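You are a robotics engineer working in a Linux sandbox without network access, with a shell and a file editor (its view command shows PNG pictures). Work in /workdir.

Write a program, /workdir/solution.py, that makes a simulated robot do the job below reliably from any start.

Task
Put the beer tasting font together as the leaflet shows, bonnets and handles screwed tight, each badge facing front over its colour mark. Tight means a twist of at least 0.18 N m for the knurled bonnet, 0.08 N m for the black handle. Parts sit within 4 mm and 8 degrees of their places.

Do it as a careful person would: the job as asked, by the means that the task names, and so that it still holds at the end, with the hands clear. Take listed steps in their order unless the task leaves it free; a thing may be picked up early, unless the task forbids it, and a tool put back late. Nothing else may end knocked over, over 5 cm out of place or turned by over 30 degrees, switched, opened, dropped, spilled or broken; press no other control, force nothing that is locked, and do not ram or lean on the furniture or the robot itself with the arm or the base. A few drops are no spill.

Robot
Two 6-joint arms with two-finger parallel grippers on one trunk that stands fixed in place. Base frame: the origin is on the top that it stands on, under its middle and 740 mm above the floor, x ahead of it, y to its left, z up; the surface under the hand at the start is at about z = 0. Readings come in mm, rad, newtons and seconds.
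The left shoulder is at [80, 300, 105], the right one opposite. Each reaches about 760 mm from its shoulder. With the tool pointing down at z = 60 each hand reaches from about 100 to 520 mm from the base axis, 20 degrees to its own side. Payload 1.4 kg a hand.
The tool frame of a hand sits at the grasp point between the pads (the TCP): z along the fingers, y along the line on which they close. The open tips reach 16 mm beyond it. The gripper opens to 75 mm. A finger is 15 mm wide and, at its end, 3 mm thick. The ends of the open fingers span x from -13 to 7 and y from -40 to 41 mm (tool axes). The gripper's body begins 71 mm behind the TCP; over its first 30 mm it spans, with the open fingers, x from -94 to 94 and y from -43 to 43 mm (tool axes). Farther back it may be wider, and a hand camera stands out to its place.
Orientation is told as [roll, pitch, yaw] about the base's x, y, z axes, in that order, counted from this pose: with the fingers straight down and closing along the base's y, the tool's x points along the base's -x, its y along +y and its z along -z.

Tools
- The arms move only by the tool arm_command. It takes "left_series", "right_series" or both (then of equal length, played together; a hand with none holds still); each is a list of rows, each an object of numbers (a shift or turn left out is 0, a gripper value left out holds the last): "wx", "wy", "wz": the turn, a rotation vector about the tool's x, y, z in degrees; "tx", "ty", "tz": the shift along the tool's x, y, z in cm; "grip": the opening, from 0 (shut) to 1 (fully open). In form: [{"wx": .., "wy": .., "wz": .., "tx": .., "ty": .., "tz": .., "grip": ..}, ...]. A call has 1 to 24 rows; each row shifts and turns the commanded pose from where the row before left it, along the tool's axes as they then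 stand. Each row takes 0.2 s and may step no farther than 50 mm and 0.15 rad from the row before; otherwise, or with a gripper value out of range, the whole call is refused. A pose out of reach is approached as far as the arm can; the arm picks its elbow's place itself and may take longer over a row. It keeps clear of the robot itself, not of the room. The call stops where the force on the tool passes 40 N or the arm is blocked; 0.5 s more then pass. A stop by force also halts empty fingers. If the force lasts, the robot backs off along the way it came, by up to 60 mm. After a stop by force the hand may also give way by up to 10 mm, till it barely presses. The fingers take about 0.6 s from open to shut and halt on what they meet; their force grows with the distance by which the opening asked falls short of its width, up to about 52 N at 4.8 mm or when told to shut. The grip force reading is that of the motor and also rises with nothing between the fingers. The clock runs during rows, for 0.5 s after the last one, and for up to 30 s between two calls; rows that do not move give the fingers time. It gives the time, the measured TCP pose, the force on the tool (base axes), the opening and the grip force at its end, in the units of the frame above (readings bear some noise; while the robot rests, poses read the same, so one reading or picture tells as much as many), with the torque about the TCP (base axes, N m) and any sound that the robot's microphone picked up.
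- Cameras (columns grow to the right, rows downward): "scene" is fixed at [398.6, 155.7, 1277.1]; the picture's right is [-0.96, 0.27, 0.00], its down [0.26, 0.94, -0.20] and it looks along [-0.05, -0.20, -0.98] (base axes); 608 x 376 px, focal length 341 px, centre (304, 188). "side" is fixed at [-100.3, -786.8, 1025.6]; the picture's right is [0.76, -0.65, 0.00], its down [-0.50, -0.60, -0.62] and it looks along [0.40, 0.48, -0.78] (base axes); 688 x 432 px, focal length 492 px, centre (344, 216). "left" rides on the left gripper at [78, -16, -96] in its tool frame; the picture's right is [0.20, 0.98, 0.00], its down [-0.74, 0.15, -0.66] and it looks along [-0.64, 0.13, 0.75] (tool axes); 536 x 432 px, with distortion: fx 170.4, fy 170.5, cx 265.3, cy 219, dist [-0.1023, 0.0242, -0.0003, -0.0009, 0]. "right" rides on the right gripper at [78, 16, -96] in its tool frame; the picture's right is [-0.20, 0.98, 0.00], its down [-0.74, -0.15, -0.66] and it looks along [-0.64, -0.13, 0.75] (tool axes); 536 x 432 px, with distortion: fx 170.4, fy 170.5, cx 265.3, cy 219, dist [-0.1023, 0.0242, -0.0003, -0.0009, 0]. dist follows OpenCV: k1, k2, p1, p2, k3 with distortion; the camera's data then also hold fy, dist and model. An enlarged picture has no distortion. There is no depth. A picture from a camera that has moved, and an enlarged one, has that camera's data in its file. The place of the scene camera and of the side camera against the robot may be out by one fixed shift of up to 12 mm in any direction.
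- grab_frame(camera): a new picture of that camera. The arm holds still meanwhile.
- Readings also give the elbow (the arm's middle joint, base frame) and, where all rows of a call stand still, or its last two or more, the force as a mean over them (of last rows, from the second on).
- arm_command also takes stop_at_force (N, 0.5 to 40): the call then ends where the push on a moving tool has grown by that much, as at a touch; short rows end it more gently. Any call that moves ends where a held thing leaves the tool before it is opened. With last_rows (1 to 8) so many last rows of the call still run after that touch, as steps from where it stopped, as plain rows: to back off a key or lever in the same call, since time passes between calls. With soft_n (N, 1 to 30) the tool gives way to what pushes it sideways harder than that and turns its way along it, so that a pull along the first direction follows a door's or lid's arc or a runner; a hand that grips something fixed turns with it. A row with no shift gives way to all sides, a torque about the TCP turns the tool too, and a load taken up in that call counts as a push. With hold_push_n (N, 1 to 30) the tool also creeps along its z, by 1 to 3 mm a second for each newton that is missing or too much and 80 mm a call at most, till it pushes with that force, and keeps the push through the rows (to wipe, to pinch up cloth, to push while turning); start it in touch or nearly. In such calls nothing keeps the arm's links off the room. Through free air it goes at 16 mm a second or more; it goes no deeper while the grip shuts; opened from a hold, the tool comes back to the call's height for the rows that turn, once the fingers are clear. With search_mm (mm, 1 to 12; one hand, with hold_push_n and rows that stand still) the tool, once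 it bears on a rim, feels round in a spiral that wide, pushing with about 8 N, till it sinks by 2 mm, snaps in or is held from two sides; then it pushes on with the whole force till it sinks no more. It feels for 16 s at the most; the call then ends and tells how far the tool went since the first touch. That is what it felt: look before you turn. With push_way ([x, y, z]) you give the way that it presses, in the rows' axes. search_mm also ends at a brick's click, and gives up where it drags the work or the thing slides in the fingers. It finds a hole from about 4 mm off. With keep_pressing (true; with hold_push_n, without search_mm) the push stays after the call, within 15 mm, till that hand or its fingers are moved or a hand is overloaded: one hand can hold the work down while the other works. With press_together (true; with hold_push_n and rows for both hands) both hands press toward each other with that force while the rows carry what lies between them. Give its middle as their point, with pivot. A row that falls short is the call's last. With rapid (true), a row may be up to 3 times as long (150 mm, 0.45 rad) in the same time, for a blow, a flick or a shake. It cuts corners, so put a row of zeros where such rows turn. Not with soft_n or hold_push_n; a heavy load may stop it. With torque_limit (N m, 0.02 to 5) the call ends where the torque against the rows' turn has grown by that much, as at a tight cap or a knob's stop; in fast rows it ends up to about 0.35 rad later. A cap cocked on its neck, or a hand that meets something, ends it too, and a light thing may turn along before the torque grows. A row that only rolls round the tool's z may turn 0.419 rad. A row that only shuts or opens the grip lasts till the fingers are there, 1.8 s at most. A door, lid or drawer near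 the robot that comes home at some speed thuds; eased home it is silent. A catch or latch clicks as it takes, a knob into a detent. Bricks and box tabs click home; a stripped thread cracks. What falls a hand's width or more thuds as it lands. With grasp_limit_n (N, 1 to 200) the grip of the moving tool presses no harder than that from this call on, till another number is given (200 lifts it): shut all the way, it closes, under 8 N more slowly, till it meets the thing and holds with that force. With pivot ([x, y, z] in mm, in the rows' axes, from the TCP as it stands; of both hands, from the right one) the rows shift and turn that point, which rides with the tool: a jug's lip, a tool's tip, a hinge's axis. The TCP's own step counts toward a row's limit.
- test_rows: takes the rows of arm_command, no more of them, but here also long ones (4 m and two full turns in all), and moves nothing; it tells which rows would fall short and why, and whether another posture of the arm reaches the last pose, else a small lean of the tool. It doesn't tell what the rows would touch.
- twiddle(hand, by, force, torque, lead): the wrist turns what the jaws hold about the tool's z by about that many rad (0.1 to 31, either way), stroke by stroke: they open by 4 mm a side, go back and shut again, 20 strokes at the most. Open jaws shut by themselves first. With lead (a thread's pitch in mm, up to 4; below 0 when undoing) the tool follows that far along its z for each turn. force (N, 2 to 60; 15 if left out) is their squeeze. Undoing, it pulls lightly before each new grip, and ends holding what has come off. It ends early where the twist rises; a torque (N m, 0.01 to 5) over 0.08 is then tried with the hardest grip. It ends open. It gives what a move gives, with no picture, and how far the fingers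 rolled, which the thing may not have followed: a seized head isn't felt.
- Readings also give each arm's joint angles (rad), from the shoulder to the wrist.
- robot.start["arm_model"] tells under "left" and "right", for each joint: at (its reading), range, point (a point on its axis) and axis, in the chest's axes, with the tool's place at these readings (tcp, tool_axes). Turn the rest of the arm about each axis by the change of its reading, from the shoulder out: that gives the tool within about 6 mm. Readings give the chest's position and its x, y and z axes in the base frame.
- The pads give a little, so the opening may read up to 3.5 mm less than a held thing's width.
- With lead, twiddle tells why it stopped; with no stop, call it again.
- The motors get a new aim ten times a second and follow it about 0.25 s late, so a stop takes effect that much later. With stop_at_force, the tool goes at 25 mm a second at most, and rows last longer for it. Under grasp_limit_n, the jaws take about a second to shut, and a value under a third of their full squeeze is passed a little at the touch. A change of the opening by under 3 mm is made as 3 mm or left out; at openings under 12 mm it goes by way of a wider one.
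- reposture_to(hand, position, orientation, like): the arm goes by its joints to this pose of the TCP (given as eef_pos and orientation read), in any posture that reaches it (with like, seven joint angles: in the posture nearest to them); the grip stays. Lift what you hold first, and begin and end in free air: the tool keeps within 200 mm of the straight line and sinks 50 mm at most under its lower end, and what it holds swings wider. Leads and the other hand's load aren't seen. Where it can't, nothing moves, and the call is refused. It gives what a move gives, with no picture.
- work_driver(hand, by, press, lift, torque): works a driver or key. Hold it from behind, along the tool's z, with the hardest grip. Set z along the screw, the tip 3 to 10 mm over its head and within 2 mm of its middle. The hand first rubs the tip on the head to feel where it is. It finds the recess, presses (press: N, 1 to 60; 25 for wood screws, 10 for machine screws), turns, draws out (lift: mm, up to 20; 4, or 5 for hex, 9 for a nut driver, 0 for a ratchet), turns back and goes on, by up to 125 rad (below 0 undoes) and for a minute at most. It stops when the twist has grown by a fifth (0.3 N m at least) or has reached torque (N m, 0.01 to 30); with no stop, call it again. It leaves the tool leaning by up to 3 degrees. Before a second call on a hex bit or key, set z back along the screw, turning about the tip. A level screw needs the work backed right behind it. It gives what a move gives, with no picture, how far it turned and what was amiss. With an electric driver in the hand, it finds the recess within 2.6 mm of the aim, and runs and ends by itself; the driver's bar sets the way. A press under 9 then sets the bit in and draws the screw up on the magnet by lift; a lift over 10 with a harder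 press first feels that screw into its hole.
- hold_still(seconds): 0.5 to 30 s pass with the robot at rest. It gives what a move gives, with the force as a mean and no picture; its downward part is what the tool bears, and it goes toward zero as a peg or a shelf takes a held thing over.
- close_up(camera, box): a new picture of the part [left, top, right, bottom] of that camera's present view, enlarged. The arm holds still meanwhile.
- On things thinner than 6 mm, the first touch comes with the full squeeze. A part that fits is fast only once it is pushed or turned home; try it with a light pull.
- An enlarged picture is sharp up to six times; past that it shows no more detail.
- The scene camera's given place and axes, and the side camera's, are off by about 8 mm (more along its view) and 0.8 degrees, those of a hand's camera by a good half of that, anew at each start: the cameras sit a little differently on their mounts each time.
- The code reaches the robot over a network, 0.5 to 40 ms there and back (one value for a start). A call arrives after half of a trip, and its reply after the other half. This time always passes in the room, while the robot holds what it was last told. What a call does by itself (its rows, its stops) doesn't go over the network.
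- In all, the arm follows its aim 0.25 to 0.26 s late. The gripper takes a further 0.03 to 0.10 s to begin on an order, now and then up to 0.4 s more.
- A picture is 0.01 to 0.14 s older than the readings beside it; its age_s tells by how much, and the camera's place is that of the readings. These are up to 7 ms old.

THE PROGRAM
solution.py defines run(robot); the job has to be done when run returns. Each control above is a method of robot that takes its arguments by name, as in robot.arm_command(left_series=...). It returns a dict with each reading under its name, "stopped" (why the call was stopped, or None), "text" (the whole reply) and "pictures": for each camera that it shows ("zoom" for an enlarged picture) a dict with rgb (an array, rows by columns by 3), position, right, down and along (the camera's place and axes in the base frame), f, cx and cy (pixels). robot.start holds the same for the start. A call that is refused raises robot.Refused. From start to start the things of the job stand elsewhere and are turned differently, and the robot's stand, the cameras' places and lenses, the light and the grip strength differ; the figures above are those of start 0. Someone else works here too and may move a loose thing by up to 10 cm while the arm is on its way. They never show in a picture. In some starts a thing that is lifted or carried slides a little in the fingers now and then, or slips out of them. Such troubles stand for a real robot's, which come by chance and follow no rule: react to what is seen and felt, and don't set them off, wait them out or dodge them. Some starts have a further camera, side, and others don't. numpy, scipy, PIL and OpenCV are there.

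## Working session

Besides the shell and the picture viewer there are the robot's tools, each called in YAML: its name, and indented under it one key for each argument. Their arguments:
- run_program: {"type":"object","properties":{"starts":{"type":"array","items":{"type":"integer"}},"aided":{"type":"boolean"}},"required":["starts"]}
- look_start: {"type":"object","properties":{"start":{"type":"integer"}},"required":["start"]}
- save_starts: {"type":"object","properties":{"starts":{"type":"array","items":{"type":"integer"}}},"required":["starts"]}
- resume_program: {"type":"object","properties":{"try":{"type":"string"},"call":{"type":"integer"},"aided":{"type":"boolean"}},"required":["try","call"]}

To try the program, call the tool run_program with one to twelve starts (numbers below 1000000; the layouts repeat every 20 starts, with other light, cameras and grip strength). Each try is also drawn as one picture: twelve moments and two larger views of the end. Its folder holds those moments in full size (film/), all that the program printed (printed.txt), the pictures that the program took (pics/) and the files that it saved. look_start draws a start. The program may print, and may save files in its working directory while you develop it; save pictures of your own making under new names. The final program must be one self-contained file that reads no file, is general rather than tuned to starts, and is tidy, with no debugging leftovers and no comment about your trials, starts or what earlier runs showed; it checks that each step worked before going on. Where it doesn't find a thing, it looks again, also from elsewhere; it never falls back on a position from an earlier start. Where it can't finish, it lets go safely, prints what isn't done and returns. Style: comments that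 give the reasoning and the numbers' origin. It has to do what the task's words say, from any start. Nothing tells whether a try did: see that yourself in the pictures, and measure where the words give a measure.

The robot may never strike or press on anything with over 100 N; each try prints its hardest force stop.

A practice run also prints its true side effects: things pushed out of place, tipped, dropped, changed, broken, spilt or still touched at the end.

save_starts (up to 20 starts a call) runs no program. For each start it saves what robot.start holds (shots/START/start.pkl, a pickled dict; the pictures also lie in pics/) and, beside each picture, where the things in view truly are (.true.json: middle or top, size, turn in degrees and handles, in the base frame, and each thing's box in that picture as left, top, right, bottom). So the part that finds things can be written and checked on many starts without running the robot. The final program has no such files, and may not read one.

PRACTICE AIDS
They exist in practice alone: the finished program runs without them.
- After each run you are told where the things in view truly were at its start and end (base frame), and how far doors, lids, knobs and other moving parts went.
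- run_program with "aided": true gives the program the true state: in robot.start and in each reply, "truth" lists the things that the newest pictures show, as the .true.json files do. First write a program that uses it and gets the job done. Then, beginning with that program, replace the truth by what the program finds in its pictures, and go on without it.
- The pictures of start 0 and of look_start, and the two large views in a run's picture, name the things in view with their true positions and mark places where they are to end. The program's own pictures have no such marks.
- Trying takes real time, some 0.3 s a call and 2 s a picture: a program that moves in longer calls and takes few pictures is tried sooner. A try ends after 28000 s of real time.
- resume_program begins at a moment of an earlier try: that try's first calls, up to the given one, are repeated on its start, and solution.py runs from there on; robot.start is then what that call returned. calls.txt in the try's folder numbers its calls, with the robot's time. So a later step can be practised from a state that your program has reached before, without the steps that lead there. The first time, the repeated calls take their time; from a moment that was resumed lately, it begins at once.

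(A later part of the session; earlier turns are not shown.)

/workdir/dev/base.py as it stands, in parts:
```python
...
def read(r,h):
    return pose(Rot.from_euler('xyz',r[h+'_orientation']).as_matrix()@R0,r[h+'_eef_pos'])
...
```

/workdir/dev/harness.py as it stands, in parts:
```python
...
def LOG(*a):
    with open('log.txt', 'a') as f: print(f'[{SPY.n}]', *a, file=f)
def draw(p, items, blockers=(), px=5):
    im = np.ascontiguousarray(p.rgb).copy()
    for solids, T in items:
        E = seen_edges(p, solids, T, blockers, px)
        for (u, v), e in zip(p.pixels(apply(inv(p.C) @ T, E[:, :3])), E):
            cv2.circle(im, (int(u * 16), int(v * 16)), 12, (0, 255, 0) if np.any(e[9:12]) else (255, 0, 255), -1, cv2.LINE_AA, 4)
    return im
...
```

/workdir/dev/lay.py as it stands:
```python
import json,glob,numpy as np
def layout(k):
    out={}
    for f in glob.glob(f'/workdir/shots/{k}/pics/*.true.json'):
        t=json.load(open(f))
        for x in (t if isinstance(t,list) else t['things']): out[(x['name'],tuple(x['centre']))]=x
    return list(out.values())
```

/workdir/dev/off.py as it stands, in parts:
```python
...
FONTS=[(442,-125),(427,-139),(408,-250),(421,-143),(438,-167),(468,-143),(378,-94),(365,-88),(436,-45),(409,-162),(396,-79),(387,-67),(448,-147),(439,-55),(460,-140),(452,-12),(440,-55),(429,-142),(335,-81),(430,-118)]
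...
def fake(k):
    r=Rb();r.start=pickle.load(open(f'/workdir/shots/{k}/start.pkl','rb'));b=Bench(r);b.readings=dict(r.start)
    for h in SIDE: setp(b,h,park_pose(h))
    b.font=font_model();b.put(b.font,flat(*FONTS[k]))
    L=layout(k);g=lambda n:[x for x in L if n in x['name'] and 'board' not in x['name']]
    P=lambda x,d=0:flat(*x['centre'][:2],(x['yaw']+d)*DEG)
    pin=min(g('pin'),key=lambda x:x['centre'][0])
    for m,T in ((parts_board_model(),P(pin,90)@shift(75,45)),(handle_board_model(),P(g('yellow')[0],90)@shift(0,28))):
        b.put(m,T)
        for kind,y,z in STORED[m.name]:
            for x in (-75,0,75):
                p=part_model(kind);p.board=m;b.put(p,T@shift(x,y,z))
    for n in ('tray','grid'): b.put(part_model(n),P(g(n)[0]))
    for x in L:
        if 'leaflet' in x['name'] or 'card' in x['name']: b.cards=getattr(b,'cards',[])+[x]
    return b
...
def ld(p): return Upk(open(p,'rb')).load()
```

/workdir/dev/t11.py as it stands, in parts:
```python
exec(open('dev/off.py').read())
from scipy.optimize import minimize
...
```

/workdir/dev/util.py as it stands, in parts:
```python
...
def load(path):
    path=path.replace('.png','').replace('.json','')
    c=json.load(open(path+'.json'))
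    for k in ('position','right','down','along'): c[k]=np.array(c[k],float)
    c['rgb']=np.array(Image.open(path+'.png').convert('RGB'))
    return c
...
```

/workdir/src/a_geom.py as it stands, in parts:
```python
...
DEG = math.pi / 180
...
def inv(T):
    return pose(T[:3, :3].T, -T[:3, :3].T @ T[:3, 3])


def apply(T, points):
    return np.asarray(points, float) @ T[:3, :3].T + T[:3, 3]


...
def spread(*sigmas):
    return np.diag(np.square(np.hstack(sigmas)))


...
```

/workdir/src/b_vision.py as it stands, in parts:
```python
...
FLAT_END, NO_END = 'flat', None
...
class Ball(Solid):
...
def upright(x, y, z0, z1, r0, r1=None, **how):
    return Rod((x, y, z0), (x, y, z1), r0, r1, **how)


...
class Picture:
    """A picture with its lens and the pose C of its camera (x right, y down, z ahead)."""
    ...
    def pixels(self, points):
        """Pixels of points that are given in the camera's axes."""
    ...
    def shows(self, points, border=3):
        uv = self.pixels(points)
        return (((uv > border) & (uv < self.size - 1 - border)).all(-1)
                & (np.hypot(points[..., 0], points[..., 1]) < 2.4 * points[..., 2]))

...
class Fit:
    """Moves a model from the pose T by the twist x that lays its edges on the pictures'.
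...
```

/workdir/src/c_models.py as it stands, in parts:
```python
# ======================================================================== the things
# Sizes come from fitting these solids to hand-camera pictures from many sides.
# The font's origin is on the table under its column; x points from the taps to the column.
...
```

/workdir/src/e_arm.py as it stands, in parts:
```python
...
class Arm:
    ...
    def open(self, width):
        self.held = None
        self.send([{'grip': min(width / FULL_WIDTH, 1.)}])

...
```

run_program:
  starts: [0,1,2]
  aided: true

```text
start 0: the program ran to its end; ended at 530 s after 308 calls; force stops 0; side effects: none; picture: runs/025_start0/film.png
truly, at the start (base frame, mm): ball pin middle [359.0, 50.0, 43.0], turned -86.0 degrees; nylon washer middle [357.0, 95.0, 21.0], turned -86.0 degrees; yellow beer badge middle [338.0, -428.0, 48.0], turned -89.0 degrees; ball pin middle [434.0, 55.0, 43.0], turned -86.0 degrees; nylon washer middle [432.0, 100.0, 21.0], turned -86.0 degrees; blue beer badge middle [413.0, -427.0, 48.0], turned -89.0 degrees; ball pin middle [509.0, 60.0, 43.0], turned -86.0 degrees; nylon washer middle [506.0, 105.0, 21.0], turned -86.0 degrees; red beer badge middle [263.0, -429.0, 48.0], turned -89.0 degrees; narrow drip tray middle [361.0, 325.0, 11.0], turned 136.0 degrees; drip grid middle [372.0, -618.0, 7.0], turned -114.0 degrees; knurled bonnet middle [354.0, 139.0, 18.0], turned -86.0 degrees; black handle middle [262.0, -356.0, 48.0], turned -89.0 degrees; knurled bonnet middle [411.0, 161.0, 18.0], turned -167.0 degrees; black handle middle [337.0, -355.0, 48.0], turned -89.0 degrees; knurled bonnet middle [504.0, 149.0, 18.0], turned -86.0 degrees
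truly, at the end (base frame, mm): ball pin middle [359.0, 50.0, 43.0], turned -86.0 degrees; nylon washer middle [357.0, 95.0, 21.0], turned -86.0 degrees; yellow beer badge middle [338.0, -428.0, 48.0], turned -89.0 degrees; ball pin middle [434.0, 55.0, 43.0], turned -86.0 degrees; nylon washer middle [432.0, 100.0, 21.0], turned -86.0 degrees; blue beer badge middle [413.0, -427.0, 48.0], turned -89.0 degrees; ball pin middle [509.0, 60.0, 43.0], turned -86.0 degrees; nylon washer middle [506.0, 105.0, 21.0], turned -86.0 degrees; red beer badge middle [263.0, -429.0, 48.0], turned -89.0 degrees; narrow drip tray middle [335.0, -151.0, 19.0], turned 90.0 degrees; drip grid middle [339.0, -150.0, 34.0], turned 91.0 degrees; knurled bonnet middle [354.0, 139.0, 18.0], turned -86.0 degrees; black handle middle [262.0, -356.0, 48.0], turned -89.0 degrees; knurled bonnet middle [411.0, 161.0, 18.0], turned -167.0 degrees; black handle middle [337.0, -355.0, 48.0], turned -89.0 degrees; knurled bonnet middle [504.0, 149.0, 18.0], turned -86.0 degrees
line 2073, in run
    try: (globals().get('experiment') or real_run)(SPY)
         ~~~~~~~~~~~~~~~~~~~~~~~~~~~~~~~~~~~~~~~~~^^^^^
  File "solution.py", line 1975, in run
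    rest(bench)
    ~~~~^^^^^^^
  File "solution.py", line 1996, in rest
    fit_part(bench, part, y)
    ~~~~~~~~^^^^^^^^^^^^^^^^
  File "solution.py", line 1961, in fit_part
    bring(bench, goal, done)
    ~~~~~^^^^^^^^^^^^^^^^^^^
  File "solution.py", line 1913, in bring
    raise Failed(f'the {part.name} is not in its place: {trouble}')
<run_path>.Failed: the pin is not in its place: no arm can bring the pin to its place

start 1: the program ran to its end; ended at 254 s after 192 calls; force stops 0; side effects: none; picture: runs/025_start1/film.png
truly, at the start (base frame, mm): ball pin middle [278.0, 51.0, 43.0], turned -81.0 degrees; nylon washer middle [270.0, 96.0, 21.0], turned -81.0 degrees; yellow beer badge middle [331.0, -422.0, 48.0], turned -100.0 degrees; ball pin middle [352.0, 64.0, 43.0], turned -81.0 degrees; nylon washer middle [344.0, 108.0, 21.0], turned -81.0 degrees; blue beer badge middle [405.0, -435.0, 48.0], turned -100.0 degrees; ball pin middle [426.0, 76.0, 43.0], turned -81.0 degrees; nylon washer middle [418.0, 120.0, 21.0], turned -81.0 degrees; red beer badge middle [257.0, -409.0, 48.0], turned -100.0 degrees; narrow drip tray middle [319.0, 300.0, 11.0], turned 175.0 degrees; drip grid middle [340.0, -567.0, 7.0], turned 17.0 degrees; knurled bonnet middle [263.0, 139.0, 18.0], turned -81.0 degrees; black handle middle [270.0, -337.0, 48.0], turned -100.0 degrees; knurled bonnet middle [337.0, 170.0, 18.0], turned 17.0 degrees; black handle middle [344.0, -350.0, 48.0], turned -100.0 degrees; knurled bonnet middle [411.0, 164.0, 18.0], turned -81.0 degrees
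truly, at the end (base frame, mm): ball pin middle [278.0, 51.0, 43.0], turned -81.0 degrees; nylon washer middle [270.0, 96.0, 21.0], turned -81.0 degrees; yellow beer badge middle [331.0, -422.0, 48.0], turned -100.0 degrees; ball pin middle [352.0, 64.0, 43.0], turned -81.0 degrees; nylon washer middle [344.0, 108.0, 21.0], turned -81.0 degrees; blue beer badge middle [405.0, -435.0, 48.0], turned -100.0 degrees; ball pin middle [426.0, 76.0, 43.0], turned -81.0 degrees; nylon washer middle [418.0, 120.0, 21.0], turned -81.0 degrees; red beer badge middle [257.0, -409.0, 48.0], turned -100.0 degrees; narrow drip tray middle [334.0, -149.0, 19.0], turned 90.0 degrees; drip grid middle [333.0, -148.0, 31.0], turned 90.0 degrees; knurled bonnet middle [263.0, 139.0, 18.0], turned -81.0 degrees; black handle middle [270.0, -337.0, 48.0], turned -100.0 degrees; knurled bonnet middle [337.0, 170.0, 18.0], turned 17.0 degrees; black handle middle [344.0, -350.0, 48.0], turned -100.0 degrees; knurled bonnet middle [411.0, 164.0, 18.0], turned -81.0 degrees
~~~^^^^^
  File "solution.py", line 1975, in run
    rest(bench)
    ~~~~^^^^^^^
  File "solution.py", line 1991, in rest
    fit_grid(bench, of('grid')[0]); done.add('grid'); checkpoint(bench)
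    ~~~~~~~~^^^^^^^^^^^^^^^^^^^^^^
  File "solution.py", line 1944, in fit_grid
    bring(bench, Stop(grid, leaning, 10, leaning[:3, 2]), done)
    ~~~~~^^^^^^^^^^^^^^^^^^^^^^^^^^^^^^^^^^^^^^^^^^^^^^^^^^^^^^
  File "solution.py", line 1913, in bring
    raise Failed(f'the {part.name} is not in its place: {trouble}')
<run_path>.Failed: the grid is not in its place: no arm can bring the grid to its place

start 2: the program ran to its end; ended at 57 s after 30 calls; force stops 1, the hardest at 40 N; side effects: none; picture: runs/025_start2/film.png
truly, at the start (base frame, mm): ball pin middle [336.0, -47.0, 43.0], turned -95.0 degrees; nylon washer middle [339.0, -2.0, 21.0], turned -95.0 degrees; yellow beer badge middle [250.0, -528.0, 48.0], turned -103.0 degrees; ball pin middle [410.0, -54.0, 43.0], turned -95.0 degrees; nylon washer middle [414.0, -9.0, 21.0], turned -95.0 degrees; blue beer badge middle [323.0, -545.0, 48.0], turned -103.0 degrees; ball pin middle [485.0, -60.0, 43.0], turned -95.0 degrees; nylon washer middle [489.0, -15.0, 21.0], turned -95.0 degrees; red beer badge middle [176.0, -512.0, 48.0], turned -103.0 degrees; narrow drip tray middle [336.0, 164.0, 11.0], turned 10.0 degrees; drip grid middle [314.0, -663.0, 7.0], turned 5.0 degrees; knurled bonnet middle [343.0, 42.0, 18.0], turned -95.0 degrees; black handle middle [192.0, -441.0, 48.0], turned -103.0 degrees; knurled bonnet middle [434.0, 40.0, 18.0], turned -158.0 degrees; black handle middle [265.0, -457.0, 48.0], turned -103.0 degrees; knurled bonnet middle [493.0, 29.0, 18.0], turned -95.0 degrees
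truly, at the end (base frame, mm): ball pin middle [336.0, -47.0, 43.0], turned -95.0 degrees; nylon washer middle [339.0, -2.0, 21.0], turned -95.0 degrees; yellow beer badge middle [250.0, -528.0, 48.0], turned -103.0 degrees; ball pin middle [410.0, -54.0, 43.0], turned -95.0 degrees; nylon washer middle [414.0, -9.0, 21.0], turned -95.0 degrees; blue beer badge middle [323.0, -545.0, 48.0], turned -103.0 degrees; ball pin middle [485.0, -60.0, 43.0], turned -95.0 degrees; nylon washer middle [489.0, -15.0, 21.0], turned -95.0 degrees; red beer badge middle [176.0, -512.0, 48.0], turned -103.0 degrees; narrow drip tray middle [336.0, 164.0, 11.0], turned 10.0 degrees; drip grid middle [314.0, -663.0, 7.0], turned 5.0 degrees; knurled bonnet middle [343.0, 42.0, 18.0], turned -95.0 degrees; black handle middle [192.0, -441.0, 48.0], turned -103.0 degrees; knurled bonnet middle [434.0, 40.0, 18.0], turned -158.0 degrees; black handle middle [265.0, -457.0, 48.0], turned -103.0 degrees; knurled bonnet middle [493.0, 29.0, 18.0], turned -95.0 degrees
 "solution.py", line 2073, in run
    try: (globals().get('experiment') or real_run)(SPY)
         ~~~~~~~~~~~~~~~~~~~~~~~~~~~~~~~~~~~~~~~~~^^^^^
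  File "solution.py", line 1969, in run
    colours = read_marks(bench)
  File "solution.py", line 1481, in read_marks
    bench.clear_for(arm)
    ~~~~~~~~~~~~~~~^^^^^
  File "solution.py", line 1122, in clear_for
    other.travel(park_pose(other.hand))
    ~~~~~~~~~~~~^^^^^^^^^^^^^^^^^^^^^^^
  File "solution.py", line 988, in travel
    raise Failed(f'the {self.hand} arm is stopped on its way')
<run_path>.Failed: the left arm is stopped on its way
```

```bash
cd /workdir; ./lg 025_start0 70 | grep -v -e '\] *File' -e '~~' | cut -c1-400 | head -50; echo; ./lg 025_start1 70 | grep -v -e '\] *File' -e '~~' | cut -c1-400| head -30;  ./lg 025_start2 | head; tail -12 runs/025_start2/calls.txt | cut -c1-200
```

```text
 #27bad.62/114 #28bad.66/178 #29bad.74/210
[70] ('yellow', 'blue', 'red') ['red badge', 'yellow badge', 'blue badge'] missing ['bonnet'] ck70 #30boa.88/238 #31bon.75/65
[76] found bonnet [410.06 168.85 16.97] [-0. -0. 1.]
[76] carry tray left final 0.2 [1.1 -26.7 25.4 0. 2.8 0. ] #32tra.83/170 #33tra.67/170 #34tra.66/174 #35tra.89/143 #36fon.75/213 #37tra.75/129 #38fon.80/511 #39tra.77/104^2 #40fon.80/485 #41tra.58/62 #42fon.77/277 #43tra.76/123^2 #44fon.81/538 #45tra.72/93 #46fon.79/441 #47tra.60/66 #48fon.71/307 #49tra.58/129^2
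[123] confirm tray [1.51 -1.97 1.18 0.21 0.26 0.48] #50fon.61/180^2 #51fon.70/277 #52tra.70/191
[139] confirm tray [-0.85 -1.29 -0.22 0.2 0.02 -0.36] ck139
[139] carry grid right final 0.93 [50.1 0. 23.9 0. 2.8 0. ] #53gri.83/229 #54gri.78/318 #55gri.76/366 #56gri.59/255 #57fon.73/225^2 #58gri.72/316 #59fon.78/499 #60gri.89/221 #61fon.83/487 #62gri.89/220 #63fon.64/193 #64gri.70/305 #65fon.79/515 #66gri.67/148 #67fon.83/514 #68gri.81/201 #69fon.77/218 #70gri.71/281^3
[181] confirm grid [-0.02 -2.54 0.51 2.02 -0.13 -0.26] ck181
[181] carry pin right final 0.99 [-1.9 0. 57.1 0. 2.5 0. ] #71boa.65/352^2 #72pin.64/57 #73boa.73/539^2 #74pin.32/40
[187] TROUBLE the pin is not where it was #75boa.76/228 #76pin.70/33
[194] carry pin right final 0.54 [-13. 0. 49. 0. 1.6 0. ] #77fon.68/157^2 #78pin.40/38 #79fon.50/93 #80pin.38/34 #81fon.37/55 #82pin.36/32
[211] stopped stopped in row 3 (right hand): the held thing left the tool; the commanded pose is now the measured one
[213] TROUBLE the fingers missed the pin #83fon.61/274 #84pin.31/17 #85pin.43/10 #86pin.41/10 #87pin.26/16 #88pin.30/19 #89pin.26/16 #90pin.43/36 #91pin.37/24 #92pin.23/15 #93pin.26/18 #94pin.26/22 #95pin.41/36 #96pin.27/17 #97pin.29/19 #98pin.32/28 #99pin.26/22 #100pin.35/15 #101pin.25/17 #102pin.15/5 #103pin.42/11 #104pin.30/19 #105pin.52/17 #106pin.23/14 #107pin.26/17 #108pin.47/17 #109pin.19/6
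[292] carry pin left final 0.59 [-13. 0. 49. 0. 1.6 0. ] #114fon.53/155^2 #115pin.38/54 #116fon.42/129 #117pin.30/51
[298] TROUBLE the pin is not where it was #118fon.77/283 #119pin.50/23 #120pin.53/32
[308] TROUBLE no arm can bring the pin to its place
[308] TROUBLE no arm can bring the pin to its place
[308] TROUBLE no arm can bring the pin to its place
[308] TROUBLE no arm can bring the pin to its place
[308] TROUBLE no arm can bring the pin to its place
[308] TROUBLE no arm can bring the pin to its place
[308] TROUBLE no arm can bring the pin to its place
[308] Traceback (most recent call last):
[308]  try: (globals().get('experiment') or real_run)(SPY)
[308]  rest(bench)
[308]  fit_part(bench, part, y)
[308]  bring(bench, goal, done)
[308]  raise Failed(f'the {part.name} is not in its place: {trouble}')
[308] <run_path>.Failed: the pin is not in its place: no arm can bring the pin to its place
[308] 

 #27bad.64/82 #28bad.69/178 #29bad.79/235
[70] ('yellow', 'blue', 'red') ['red badge', 'yellow badge', 'blue badge'] missing ['bonnet', 'handle'] ck70 #30boa.86/253 #31bon.74/77
[76] found bonnet [319.41 178.89 17.43] [0.01 -0. 1. ] #32boa.87/127 #33han.42/34 #34han.90/85
[83] found handle [379.76 -356.43 21.36] [0.33 -0.94 0.05]
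[83] carry tray left final 0.2 [1.1 -26.7 25.4 0. 2.8 0. ] #35tra.86/145^4 #36tra.63/143 #37tra.69/177 #38tra.80/117 #39fon.74/175^2 #40tra.70/103 #41fon.83/383 #42tra.92/77 #43fon.87/498 #44tra.83/108 #45fon.57/181 #46tra.77/112 #47fon.84/379 #48tra.95/79 #49fon.88/429 #50tra.85/111 #51fon.74/328 #52tra.61/140
[135] confirm tray [0.68 -0.62 -0.36 0.15 0. -0.1 ] #53fon.74/274 #54fon.72/294^2 #55tra.73/206^2
[145] confirm tray [0.94 -1.86 -0.31 0.22 -0.07 -0.13] ck145
[145] carry grid right final 0.93 [50.1 0. 23.9 0. 2.8 0. ] #56gri.74/216 #57gri.78/336 #58gri.76/411 #59gri.63/307 #60fon.73/204^3 #61gri.66/321 #62fon.87/417 #63gri.87/196 #64fon.85/450 #65gri.78/209 #66fon.51/121 #67gri.70/340 #68fon.85/430 #69gri.77/172 #70fon.84/434 #71gri.82/184 #72fon.76/255 #73gri.82/328^2
[192] confirm grid [1.83 2.02 -1.3 0.21 -0.01 0.3 ]
[192] TROUBLE no arm can bring the grid to its place
[192] TROUBLE no arm can bring the grid to its place
[192] TROUBLE no arm can bring the grid to its place
[192] TROUBLE no arm can bring the grid to its place
[192] TROUBLE no arm can bring the grid to its place
[192] TROUBLE no arm can bring the grid to its place
[192] TROUBLE no arm can bring the grid to its place
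[192] TROUBLE no arm can bring the grid to its place
[192] TROUBLE no arm can bring the grid to its place
[192] Traceback (most recent call last):
[192]  try: (globals().get('experiment') or real_run)(SPY)
[192]  rest(bench)
[192]  fit_grid(bench, of('grid')[0]); done.add('grid'); checkpoint(bench)
[192]  bring(bench, Stop(grid, leaning, 10, leaning[:3, 2]), done)
[192]  raise Failed(f'the {part.name} is not in its place: {trouble}')
[192] <run_path>.Failed: the grid is not in its place: no arm can bring the grid to its place
[192] 

[1] stopped stopped in row 14 (left hand): the arm was blocked; the commanded pose is now the measured one #1fon.77/304^6 #2fon.86/444^17 #3lea.60/94^48 #4lea.56/76^31 #5boa.93/425 #6boa.84/224^2 #7tra.90/185^4 #8gri.88/312^4 #9fon.68/434^27 #10fon.48/306
[28] stopped stopped in row 4 (left hand): the force on the tool passed its limit at 40 N (the readings are from after the stop); the commanded pose is now the measured one
[29] stopped stopped in row 6 (left hand): the arm was blocked; the commanded pose is now the measured one
[30] stopped stopped in row 5 (left hand): the arm was blocked; the commanded pose is now the measured one
[30] Traceback (most recent call last):
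[30]  File "solution.py", line 2073, in run
[30]  try: (globals().get('experiment') or real_run)(SPY)
[30]  ~~~~~~~~~~~~~~~~~~~~~~~~~~~~~~~~~~~~~~~~~^^^^^
[30]  File "solution.py", line 1969, in run
19 41.2 s arm_command
20 41.3 s close_up
21 45.0 s arm_command
22 45.0 s grab_frame
23 45.0 s close_up
24 46.8 s arm_command
25 46.9 s grab_frame
26 46.9 s close_up
27 52.5 s arm_command
28 53.6 s arm_command
29 55.2 s arm_command
30 56.6 s arm_command
```

View /workdir/runs/025_start2/film.png

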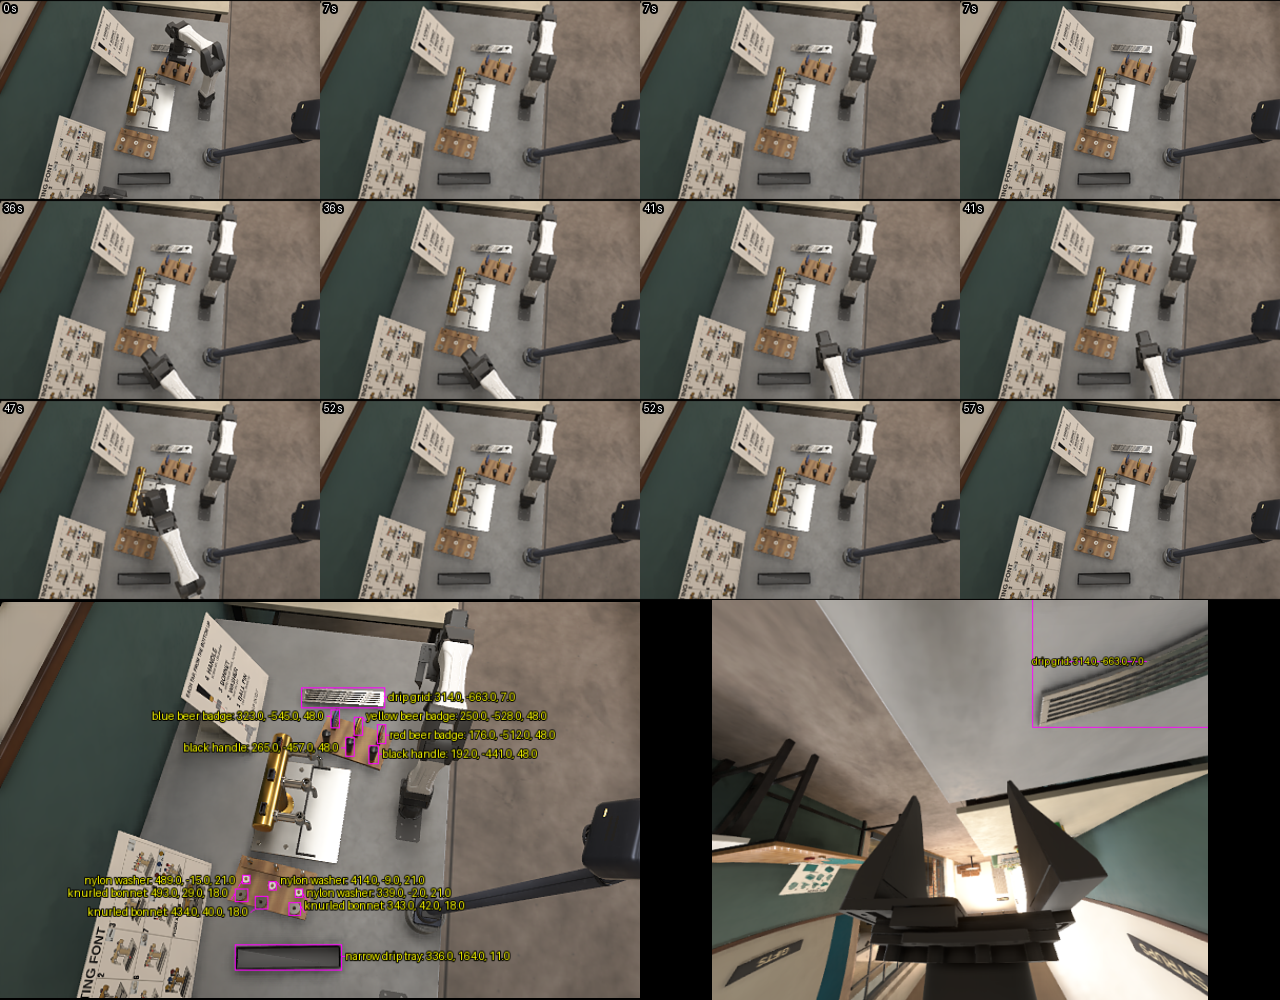

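```bash
cd /workdir; python - <<'E'
import pickle,numpy as np
L=pickle.load(open('runs/025_start2/calls.pkl','rb'))
for n,k,kw,r in L:
    if k=='arm_command' and (n<4 or n>25): print(n,list(kw),r['left_eef_pos'],r['left_orientation'],r['left_force'],r['left_joint angles'],r['left_elbow'],r['stopped'])
E
ls shots/2/pics runs/025_start2/pics | head -40; for k in 0 1 2 3 4 5 6 7 8 9 10 11 12 13 14 15 16 17 18 19; do ls shots/$k/pics/000_side.png 2>/dev/null; done
```

```text
1 ['left_series'] [148.1, 509.2, 193.3] [-0.136, -0.295, 1.194] [0.9, 1.8, 2.7] [-1.272, -0.23, 0.0, 1.749, 1.34, 1.412, -0.077] [47.9, 261.9, 361.9] stopped in row 14 (left hand): the arm was blocked; the commanded pose is now the measured one
2 ['right_series'] [150.6, 509.8, 192.6] [-0.131, -0.295, 1.182] [0.0, -0.1, -0.3] [-1.26, -0.225, 0.0, 1.747, 1.335, 1.417, -0.077] [48.0, 263.0, 362.0] None
27 ['left_series'] [345.5, 522.5, 228.3] [-0.216, -0.555, 0.733] [16.8, -20.5, 7.3] [-0.764, 0.065, 0.0, 1.407, 1.122, 1.339, -0.028] [87.1, 326.0, 367.9] None
28 ['left_series'] [318.7, 510.4, 230.2] [-0.314, -0.502, 0.771] [-2.3, -2.5, -4.6] [-0.845, 0.016, 0.0, 1.445, 1.201, 1.222, -0.068] [76.2, 318.1, 368.9] stopped in row 4 (left hand): the force on the tool passed its limit at 40 N (the readings are from after the stop); the commanded pose is now the measured one
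29 ['left_series'] [283.0, 502.9, 232.2] [-0.393, -0.435, 0.92] [-2.3, -3.3, -1.9] [-0.953, -0.056, 0.0, 1.506, 1.269, 1.164, -0.033] [63.1, 304.1, 368.9] stopped in row 6 (left hand): the arm was blocked; the commanded pose is now the measured one
30 ['left_series'] [254.3, 504.5, 231.1] [-0.363, -0.394, 1.023] [-1.0, -4.0, -2.8] [-1.021, -0.101, 0.0, 1.539, 1.309, 1.208, 0.002] [56.1, 294.0, 368.0] stopped in row 5 (left hand): the arm was blocked; the commanded pose is now the measured one
runs/025_start2/pics:
000_left.json
000_left.png
000_right.json
000_right.png
000_scene.json
000_scene.png
000_side.json
000_side.png
004_scene.json
004_scene.png
005_zoom.json
005_zoom.png
006_zoom.json
006_zoom.png
007_zoom.json
007_zoom.png
008_side.json
008_side.png
009_zoom.json
009_zoom.png
010_zoom.json
010_zoom.png
011_zoom.json
011_zoom.png
016_zoom.json
016_zoom.png
018_zoom.json
018_zoom.png
020_zoom.json
020_zoom.png
023_zoom.json
023_zoom.png
025_left.json
025_left.png
026_zoom.json
026_zoom.png
029_left.json
029_left.png
030_zoom.json
shots/0/pics/000_side.png
shots/1/pics/000_side.png
shots/2/pics/000_side.png
shots/3/pics/000_side.png
shots/4/pics/000_side.png
shots/5/pics/000_side.png
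shots/6/pics/000_side.png
shots/7/pics/000_side.png
shots/8/pics/000_side.png
shots/9/pics/000_side.png
shots/10/pics/000_side.png
shots/11/pics/000_side.png
shots/12/pics/000_side.png
shots/13/pics/000_side.png
shots/14/pics/000_side.png
shots/15/pics/000_side.png
shots/16/pics/000_side.png
shots/17/pics/000_side.png
shots/18/pics/000_side.png
shots/19/pics/000_side.png
```

```bash
cd /workdir; ./v 3 0.78 runs/025_start2/pics/000_side.png runs/025_start2/pics/008_side.png runs/025_start2/pics/000_left.png runs/025_start2/pics/000_scene.png runs/025_start0/pics/008_side.png runs/025_start1/pics/008_side.png
```

```text
(no output)
```

View /tmp/a.png

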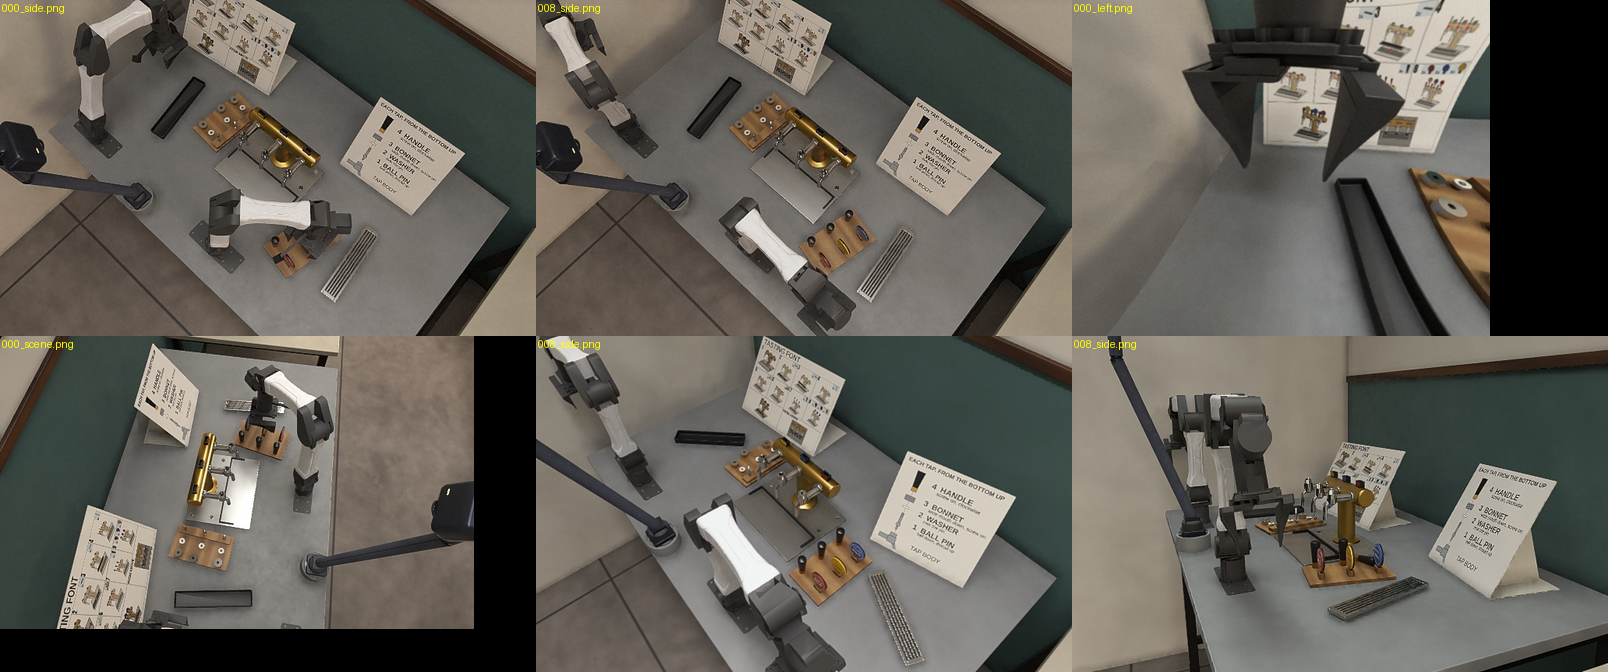

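```bash
cd /workdir; cat > dev/t12.py <<'E'
exec(open('dev/off.py').read())
ims=[]
for k in range(20):
    st=pickle.load(open(f'shots/{k}/start.pkl','rb'))
    xs=np.arange(900,-150,-7.);ys=np.arange(950,-1250,-7.)
    P=np.dstack([*np.meshgrid(xs,ys,indexing='ij'),np.zeros((len(xs),len(ys)))])
    out=np.zeros(P.shape,np.uint8)
    for c in ('left','side','scene'):
        p=Picture(st['pictures'][c]);l=apply(inv(p.C),P);sh=p.shows(l)
        if c=='left': continue
        out[sh]=cv2.remap(p.rgb,p.pixels(l).astype(np.float32),None,cv2.INTER_LINEAR)[sh]
    for y in (500,600,700,-900,-1000): out[::4,int((950-y)/7)]=(255,0,0)
    for x in (0,700,800): out[int((900-x)/7),::4]=(255,255,0)
    cv2.putText(out,f'{k} {FONTS[k]}',(100,145),0,.4,(255,255,255))
    ims.append(out)
cv2.imwrite('/tmp/a.png',np.vstack([np.hstack(ims[i:i+5]) for i in range(0,20,5)])[...,::-1])
E
python dev/t12.py
```

```text
(no output)
```

View /tmp/a.png

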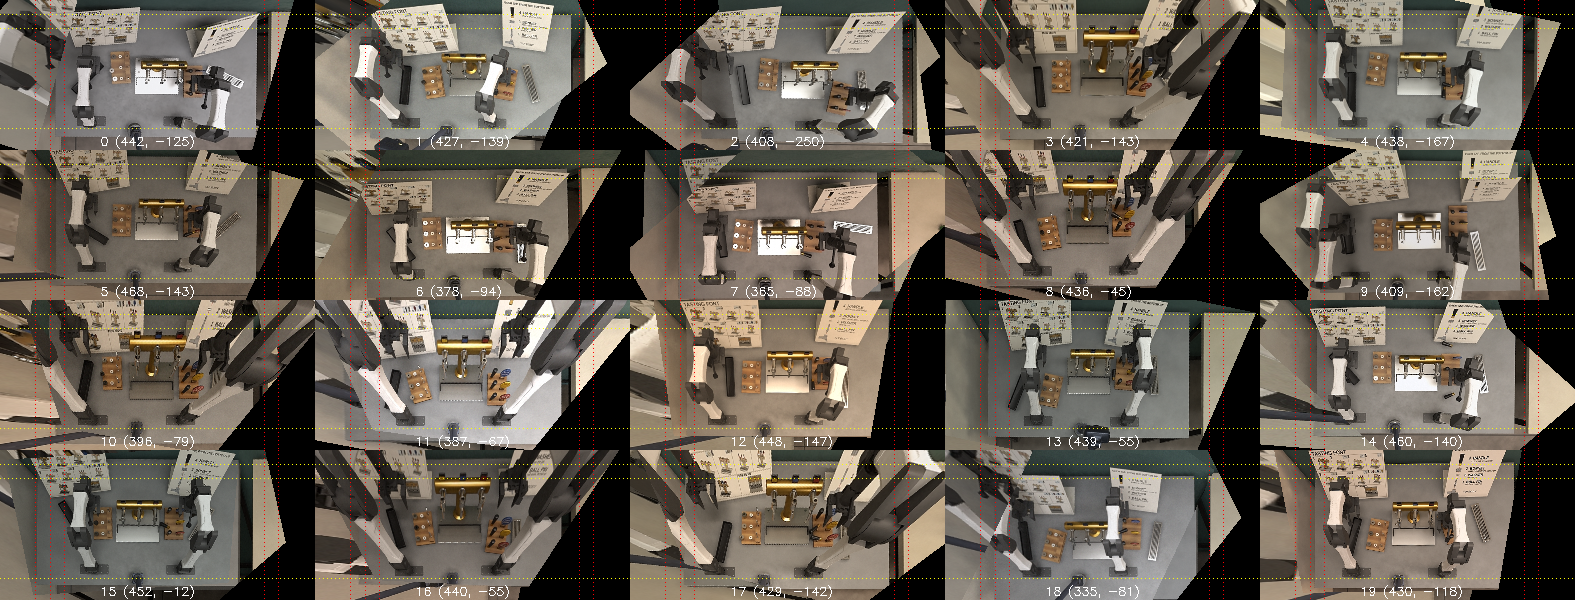

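```bash
cd /workdir; ./vf 025_start0 0.75 58z 64z 70z 68 72 74 76z 78z 80z 82z 90 120
```

```text
(no output)
```

View /tmp/a.png

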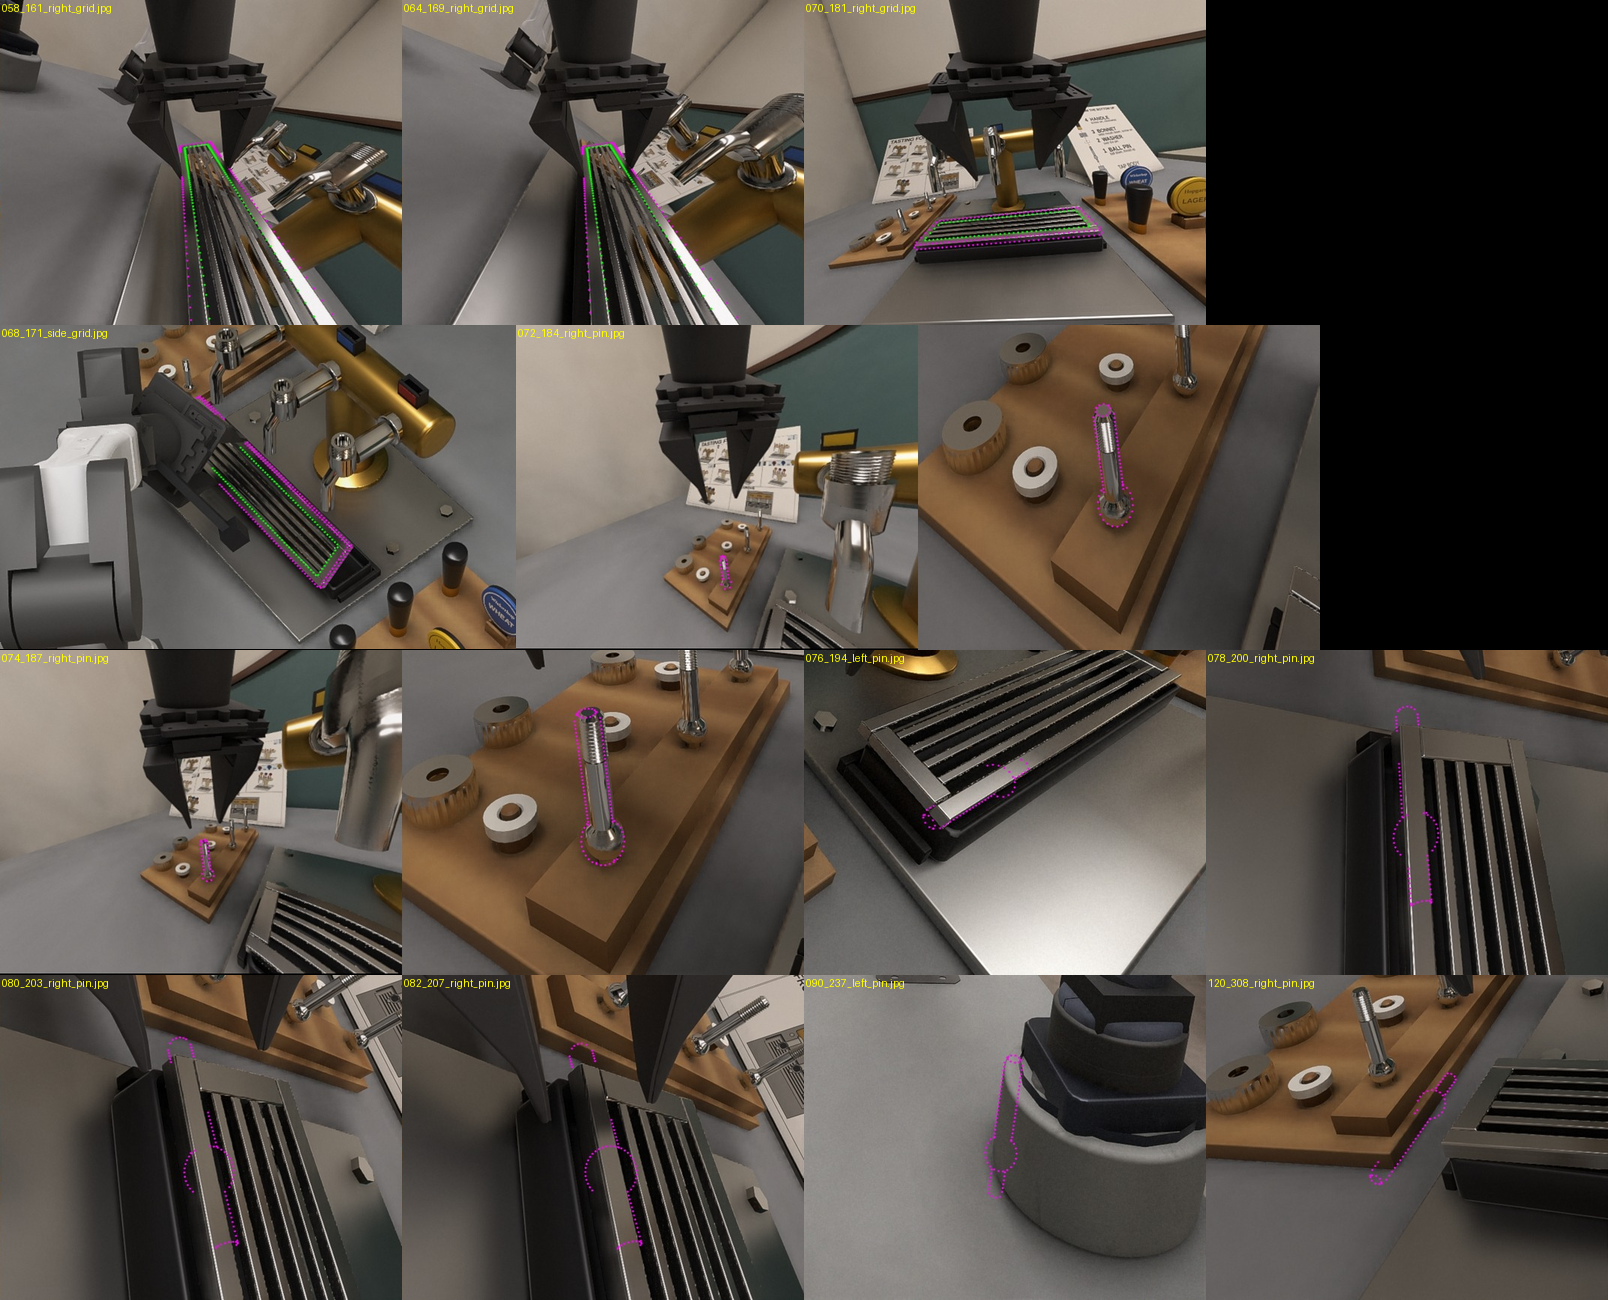

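```bash
cd /workdir; cat > dev/t13.py <<'E'
exec(open('dev/off.py').read())
exec(open('dev/harness.py').read().split('NOTES')[0].split("def LOG")[1].split('\n',2)[2])
ims=[]
for r,n in (('025_start0',74),('025_start0',72),('025_start0',14),('025_start1',15),('025_start1',16)):
    d=ld(f'runs/{r}/fits/{n:03d}.pkl');p=d['pictures'][-1]
    c=p.pixels(apply(inv(p.C)@d['T'],(0,0,38))).astype(int);h=int(45*p.f/np.linalg.norm(p.C[:3,3]-d['T'][:3,3]))
    for im in (p.rgb,draw(p,[(d['thing'].solids,d['T'])],d['blockers'],12)):
        im=np.pad(im,((300,300),(300,300),(0,0)))
        ims.append(cv2.resize(im[c[1]+300-h:c[1]+300+h,c[0]+300-h*2//5:c[0]+300+h*2//5][::-1,::-1],(160,400),interpolation=cv2.INTER_CUBIC))
cv2.imwrite('/tmp/a.png',np.hstack(ims)[...,::-1])
E
python dev/t13.py
```

```text
(no output)
```

View /tmp/a.png

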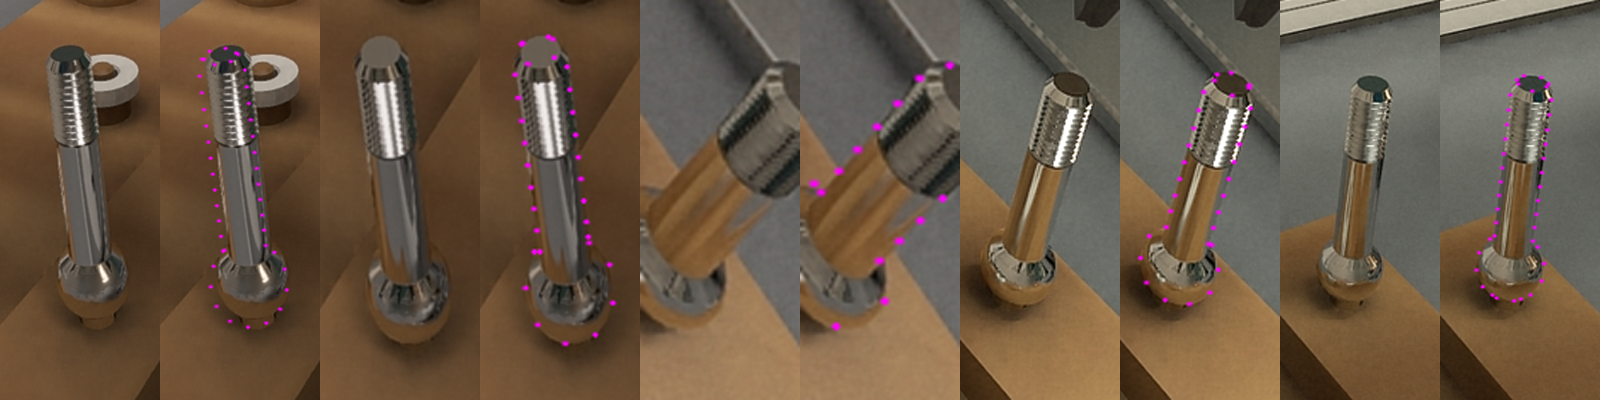

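```bash
cd /workdir; ls runs/0[12]*/fits/*pin*.jpg | awk -F/ '{print $2}' | uniq -c; cat > dev/t14.py <<'E'
exec(open('dev/off.py').read())
exec(open('dev/harness.py').read().split('NOTES')[0].split("def LOG")[1].split('\n',2)[2])
D=[ld(f'runs/{r}/fits/{n:03d}.pkl') for r,ns in (('025_start0',(74,72,14,15,16)),('025_start1',(14,15,16))) for n in ns]
def model(rs=3.8,rt=3.95,zt=50,rb=6.9,zb=20,zn=25.8,zc=64.5,rc=2.8,w=1):
    return [upright(0,0,0,14,3,ends=(FLAT_END,NO_END)),Ball((0,0,zb),rb,weight=.7),
      upright(0,0,zn,zt,rs,ends=(FLAT_END,NO_END),weight=.7),upright(0,0,zt,zc,rt,ends=(FLAT_END,NO_END)),
      upright(0,0,zc,66,rt,rc,ends=(FLAT_END,FLAT_END),weight=2.)]
def sc(**k):
    return [Fit([(p,model(**k)) for p in d['pictures'][-1:]],d['T'],spread(1,1,.5,.02,.02,.001),(12,10,8,6,4,4,4),d['blockers']) for d in D]
k=dict(rs=3.8,rt=3.95,zt=50,rb=6.9,zb=20,zn=25.8,zc=64.5,rc=2.8)
for it in range(2):
  for name,dv in (('zt',.5),('zn',.4),('rs',.1),('rt',.1),('rb',.15),('zb',.3),('zc',.25),('rc',.1)):
    vals=k[name]+dv*np.arange(-3,4);s=np.array([np.mean([f.score for f in sc(**{**k,name:v})]) for v in vals]);k[name]=round(vals[np.argmax(np.convolve(s,[.25,.5,.25],'same'))],2)
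    if it: print(name,vals,np.round(s,2))
print(k)
ims=[]
for d,f in zip(D,sc(**k)):
    print(round(f.score,2),f.x[:3],f.x[3:]/DEG)
    p=d['pictures'][-1]
    c=p.pixels(apply(inv(p.C)@d['T'],(0,0,38))).astype(int);h=int(45*p.f/np.linalg.norm(p.C[:3,3]-d['T'][:3,3]))
    im=np.pad(draw(p,[(model(**k),f.T)],d['blockers'],9),((300,300),(300,300),(0,0)))
    ims.append(cv2.resize(im[c[1]+300-h:c[1]+300+h,c[0]+300-h*2//5:c[0]+300+h*2//5][::-1,::-1],(160,400),interpolation=cv2.INTER_CUBIC))
cv2.imwrite('/tmp/a.png',np.hstack(ims)[...,::-1])
E
python dev/t14.py
```

```text
      4 012_start0
      1 016_start0
      1 019_start0
      3 024_start0
     42 025_start0
      3 025_start1
zt [49.  49.5 50.  50.5 51.  51.5 52. ] [0.74 0.74 0.76 0.76 0.75 0.75 0.75]
zn [24.2 24.6 25.  25.4 25.8 26.2 26.6] [0.75 0.76 0.75 0.76 0.76 0.75 0.75]
rs [3.6 3.7 3.8 3.9 4.  4.1 4.2] [0.71 0.73 0.75 0.76 0.75 0.73 0.67]
rt [3.65 3.75 3.85 3.95 4.05 4.15 4.25] [0.73 0.73 0.75 0.76 0.74 0.69 0.63]
rb [6.3  6.45 6.6  6.75 6.9  7.05 7.2 ] [0.74 0.74 0.76 0.76 0.76 0.74 0.72]
zb [18.8 19.1 19.4 19.7 20.  20.3 20.6] [0.75 0.75 0.76 0.76 0.76 0.75 0.74]
zc [63.5  63.75 64.   64.25 64.5  64.75 65.  ] [0.72 0.72 0.74 0.76 0.75 0.73 0.7 ]
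rc [2.6 2.7 2.8 2.9 3.  3.1 3.2] [0.72 0.74 0.76 0.76 0.76 0.73 0.71]
{'rs': np.float64(3.9), 'rt': np.float64(3.95), 'zt': np.float64(50.0), 'rb': np.float64(6.75), 'zb': np.float64(19.7), 'zn': np.float64(25.4), 'zc': np.float64(64.25), 'rc': np.float64(2.9)}
0.7 [ 0.19 -0.66  0.04] [0.65 0.27 0.  ]
0.7 [-0.02  0.13 -0.02] [ 0.24 -0.26  0.  ]
0.83 [-0.08  0.04 -0.02] [-0.02 -0.01 -0.  ]
0.62 [-0.08  0.02 -0.01] [-0.11 -0.07  0.  ]
0.61 [ 0.1  -0.02  0.04] [ 0.23  0.12 -0.  ]
0.85 [-0.07  0.09  0.01] [ 0.03  0.11 -0.  ]
0.88 [-0.05  0.06 -0.  ] [-0.01  0.03 -0.  ]
0.91 [ 0.04  0.04 -0.02] [-0.01 -0.13 -0.  ]
```

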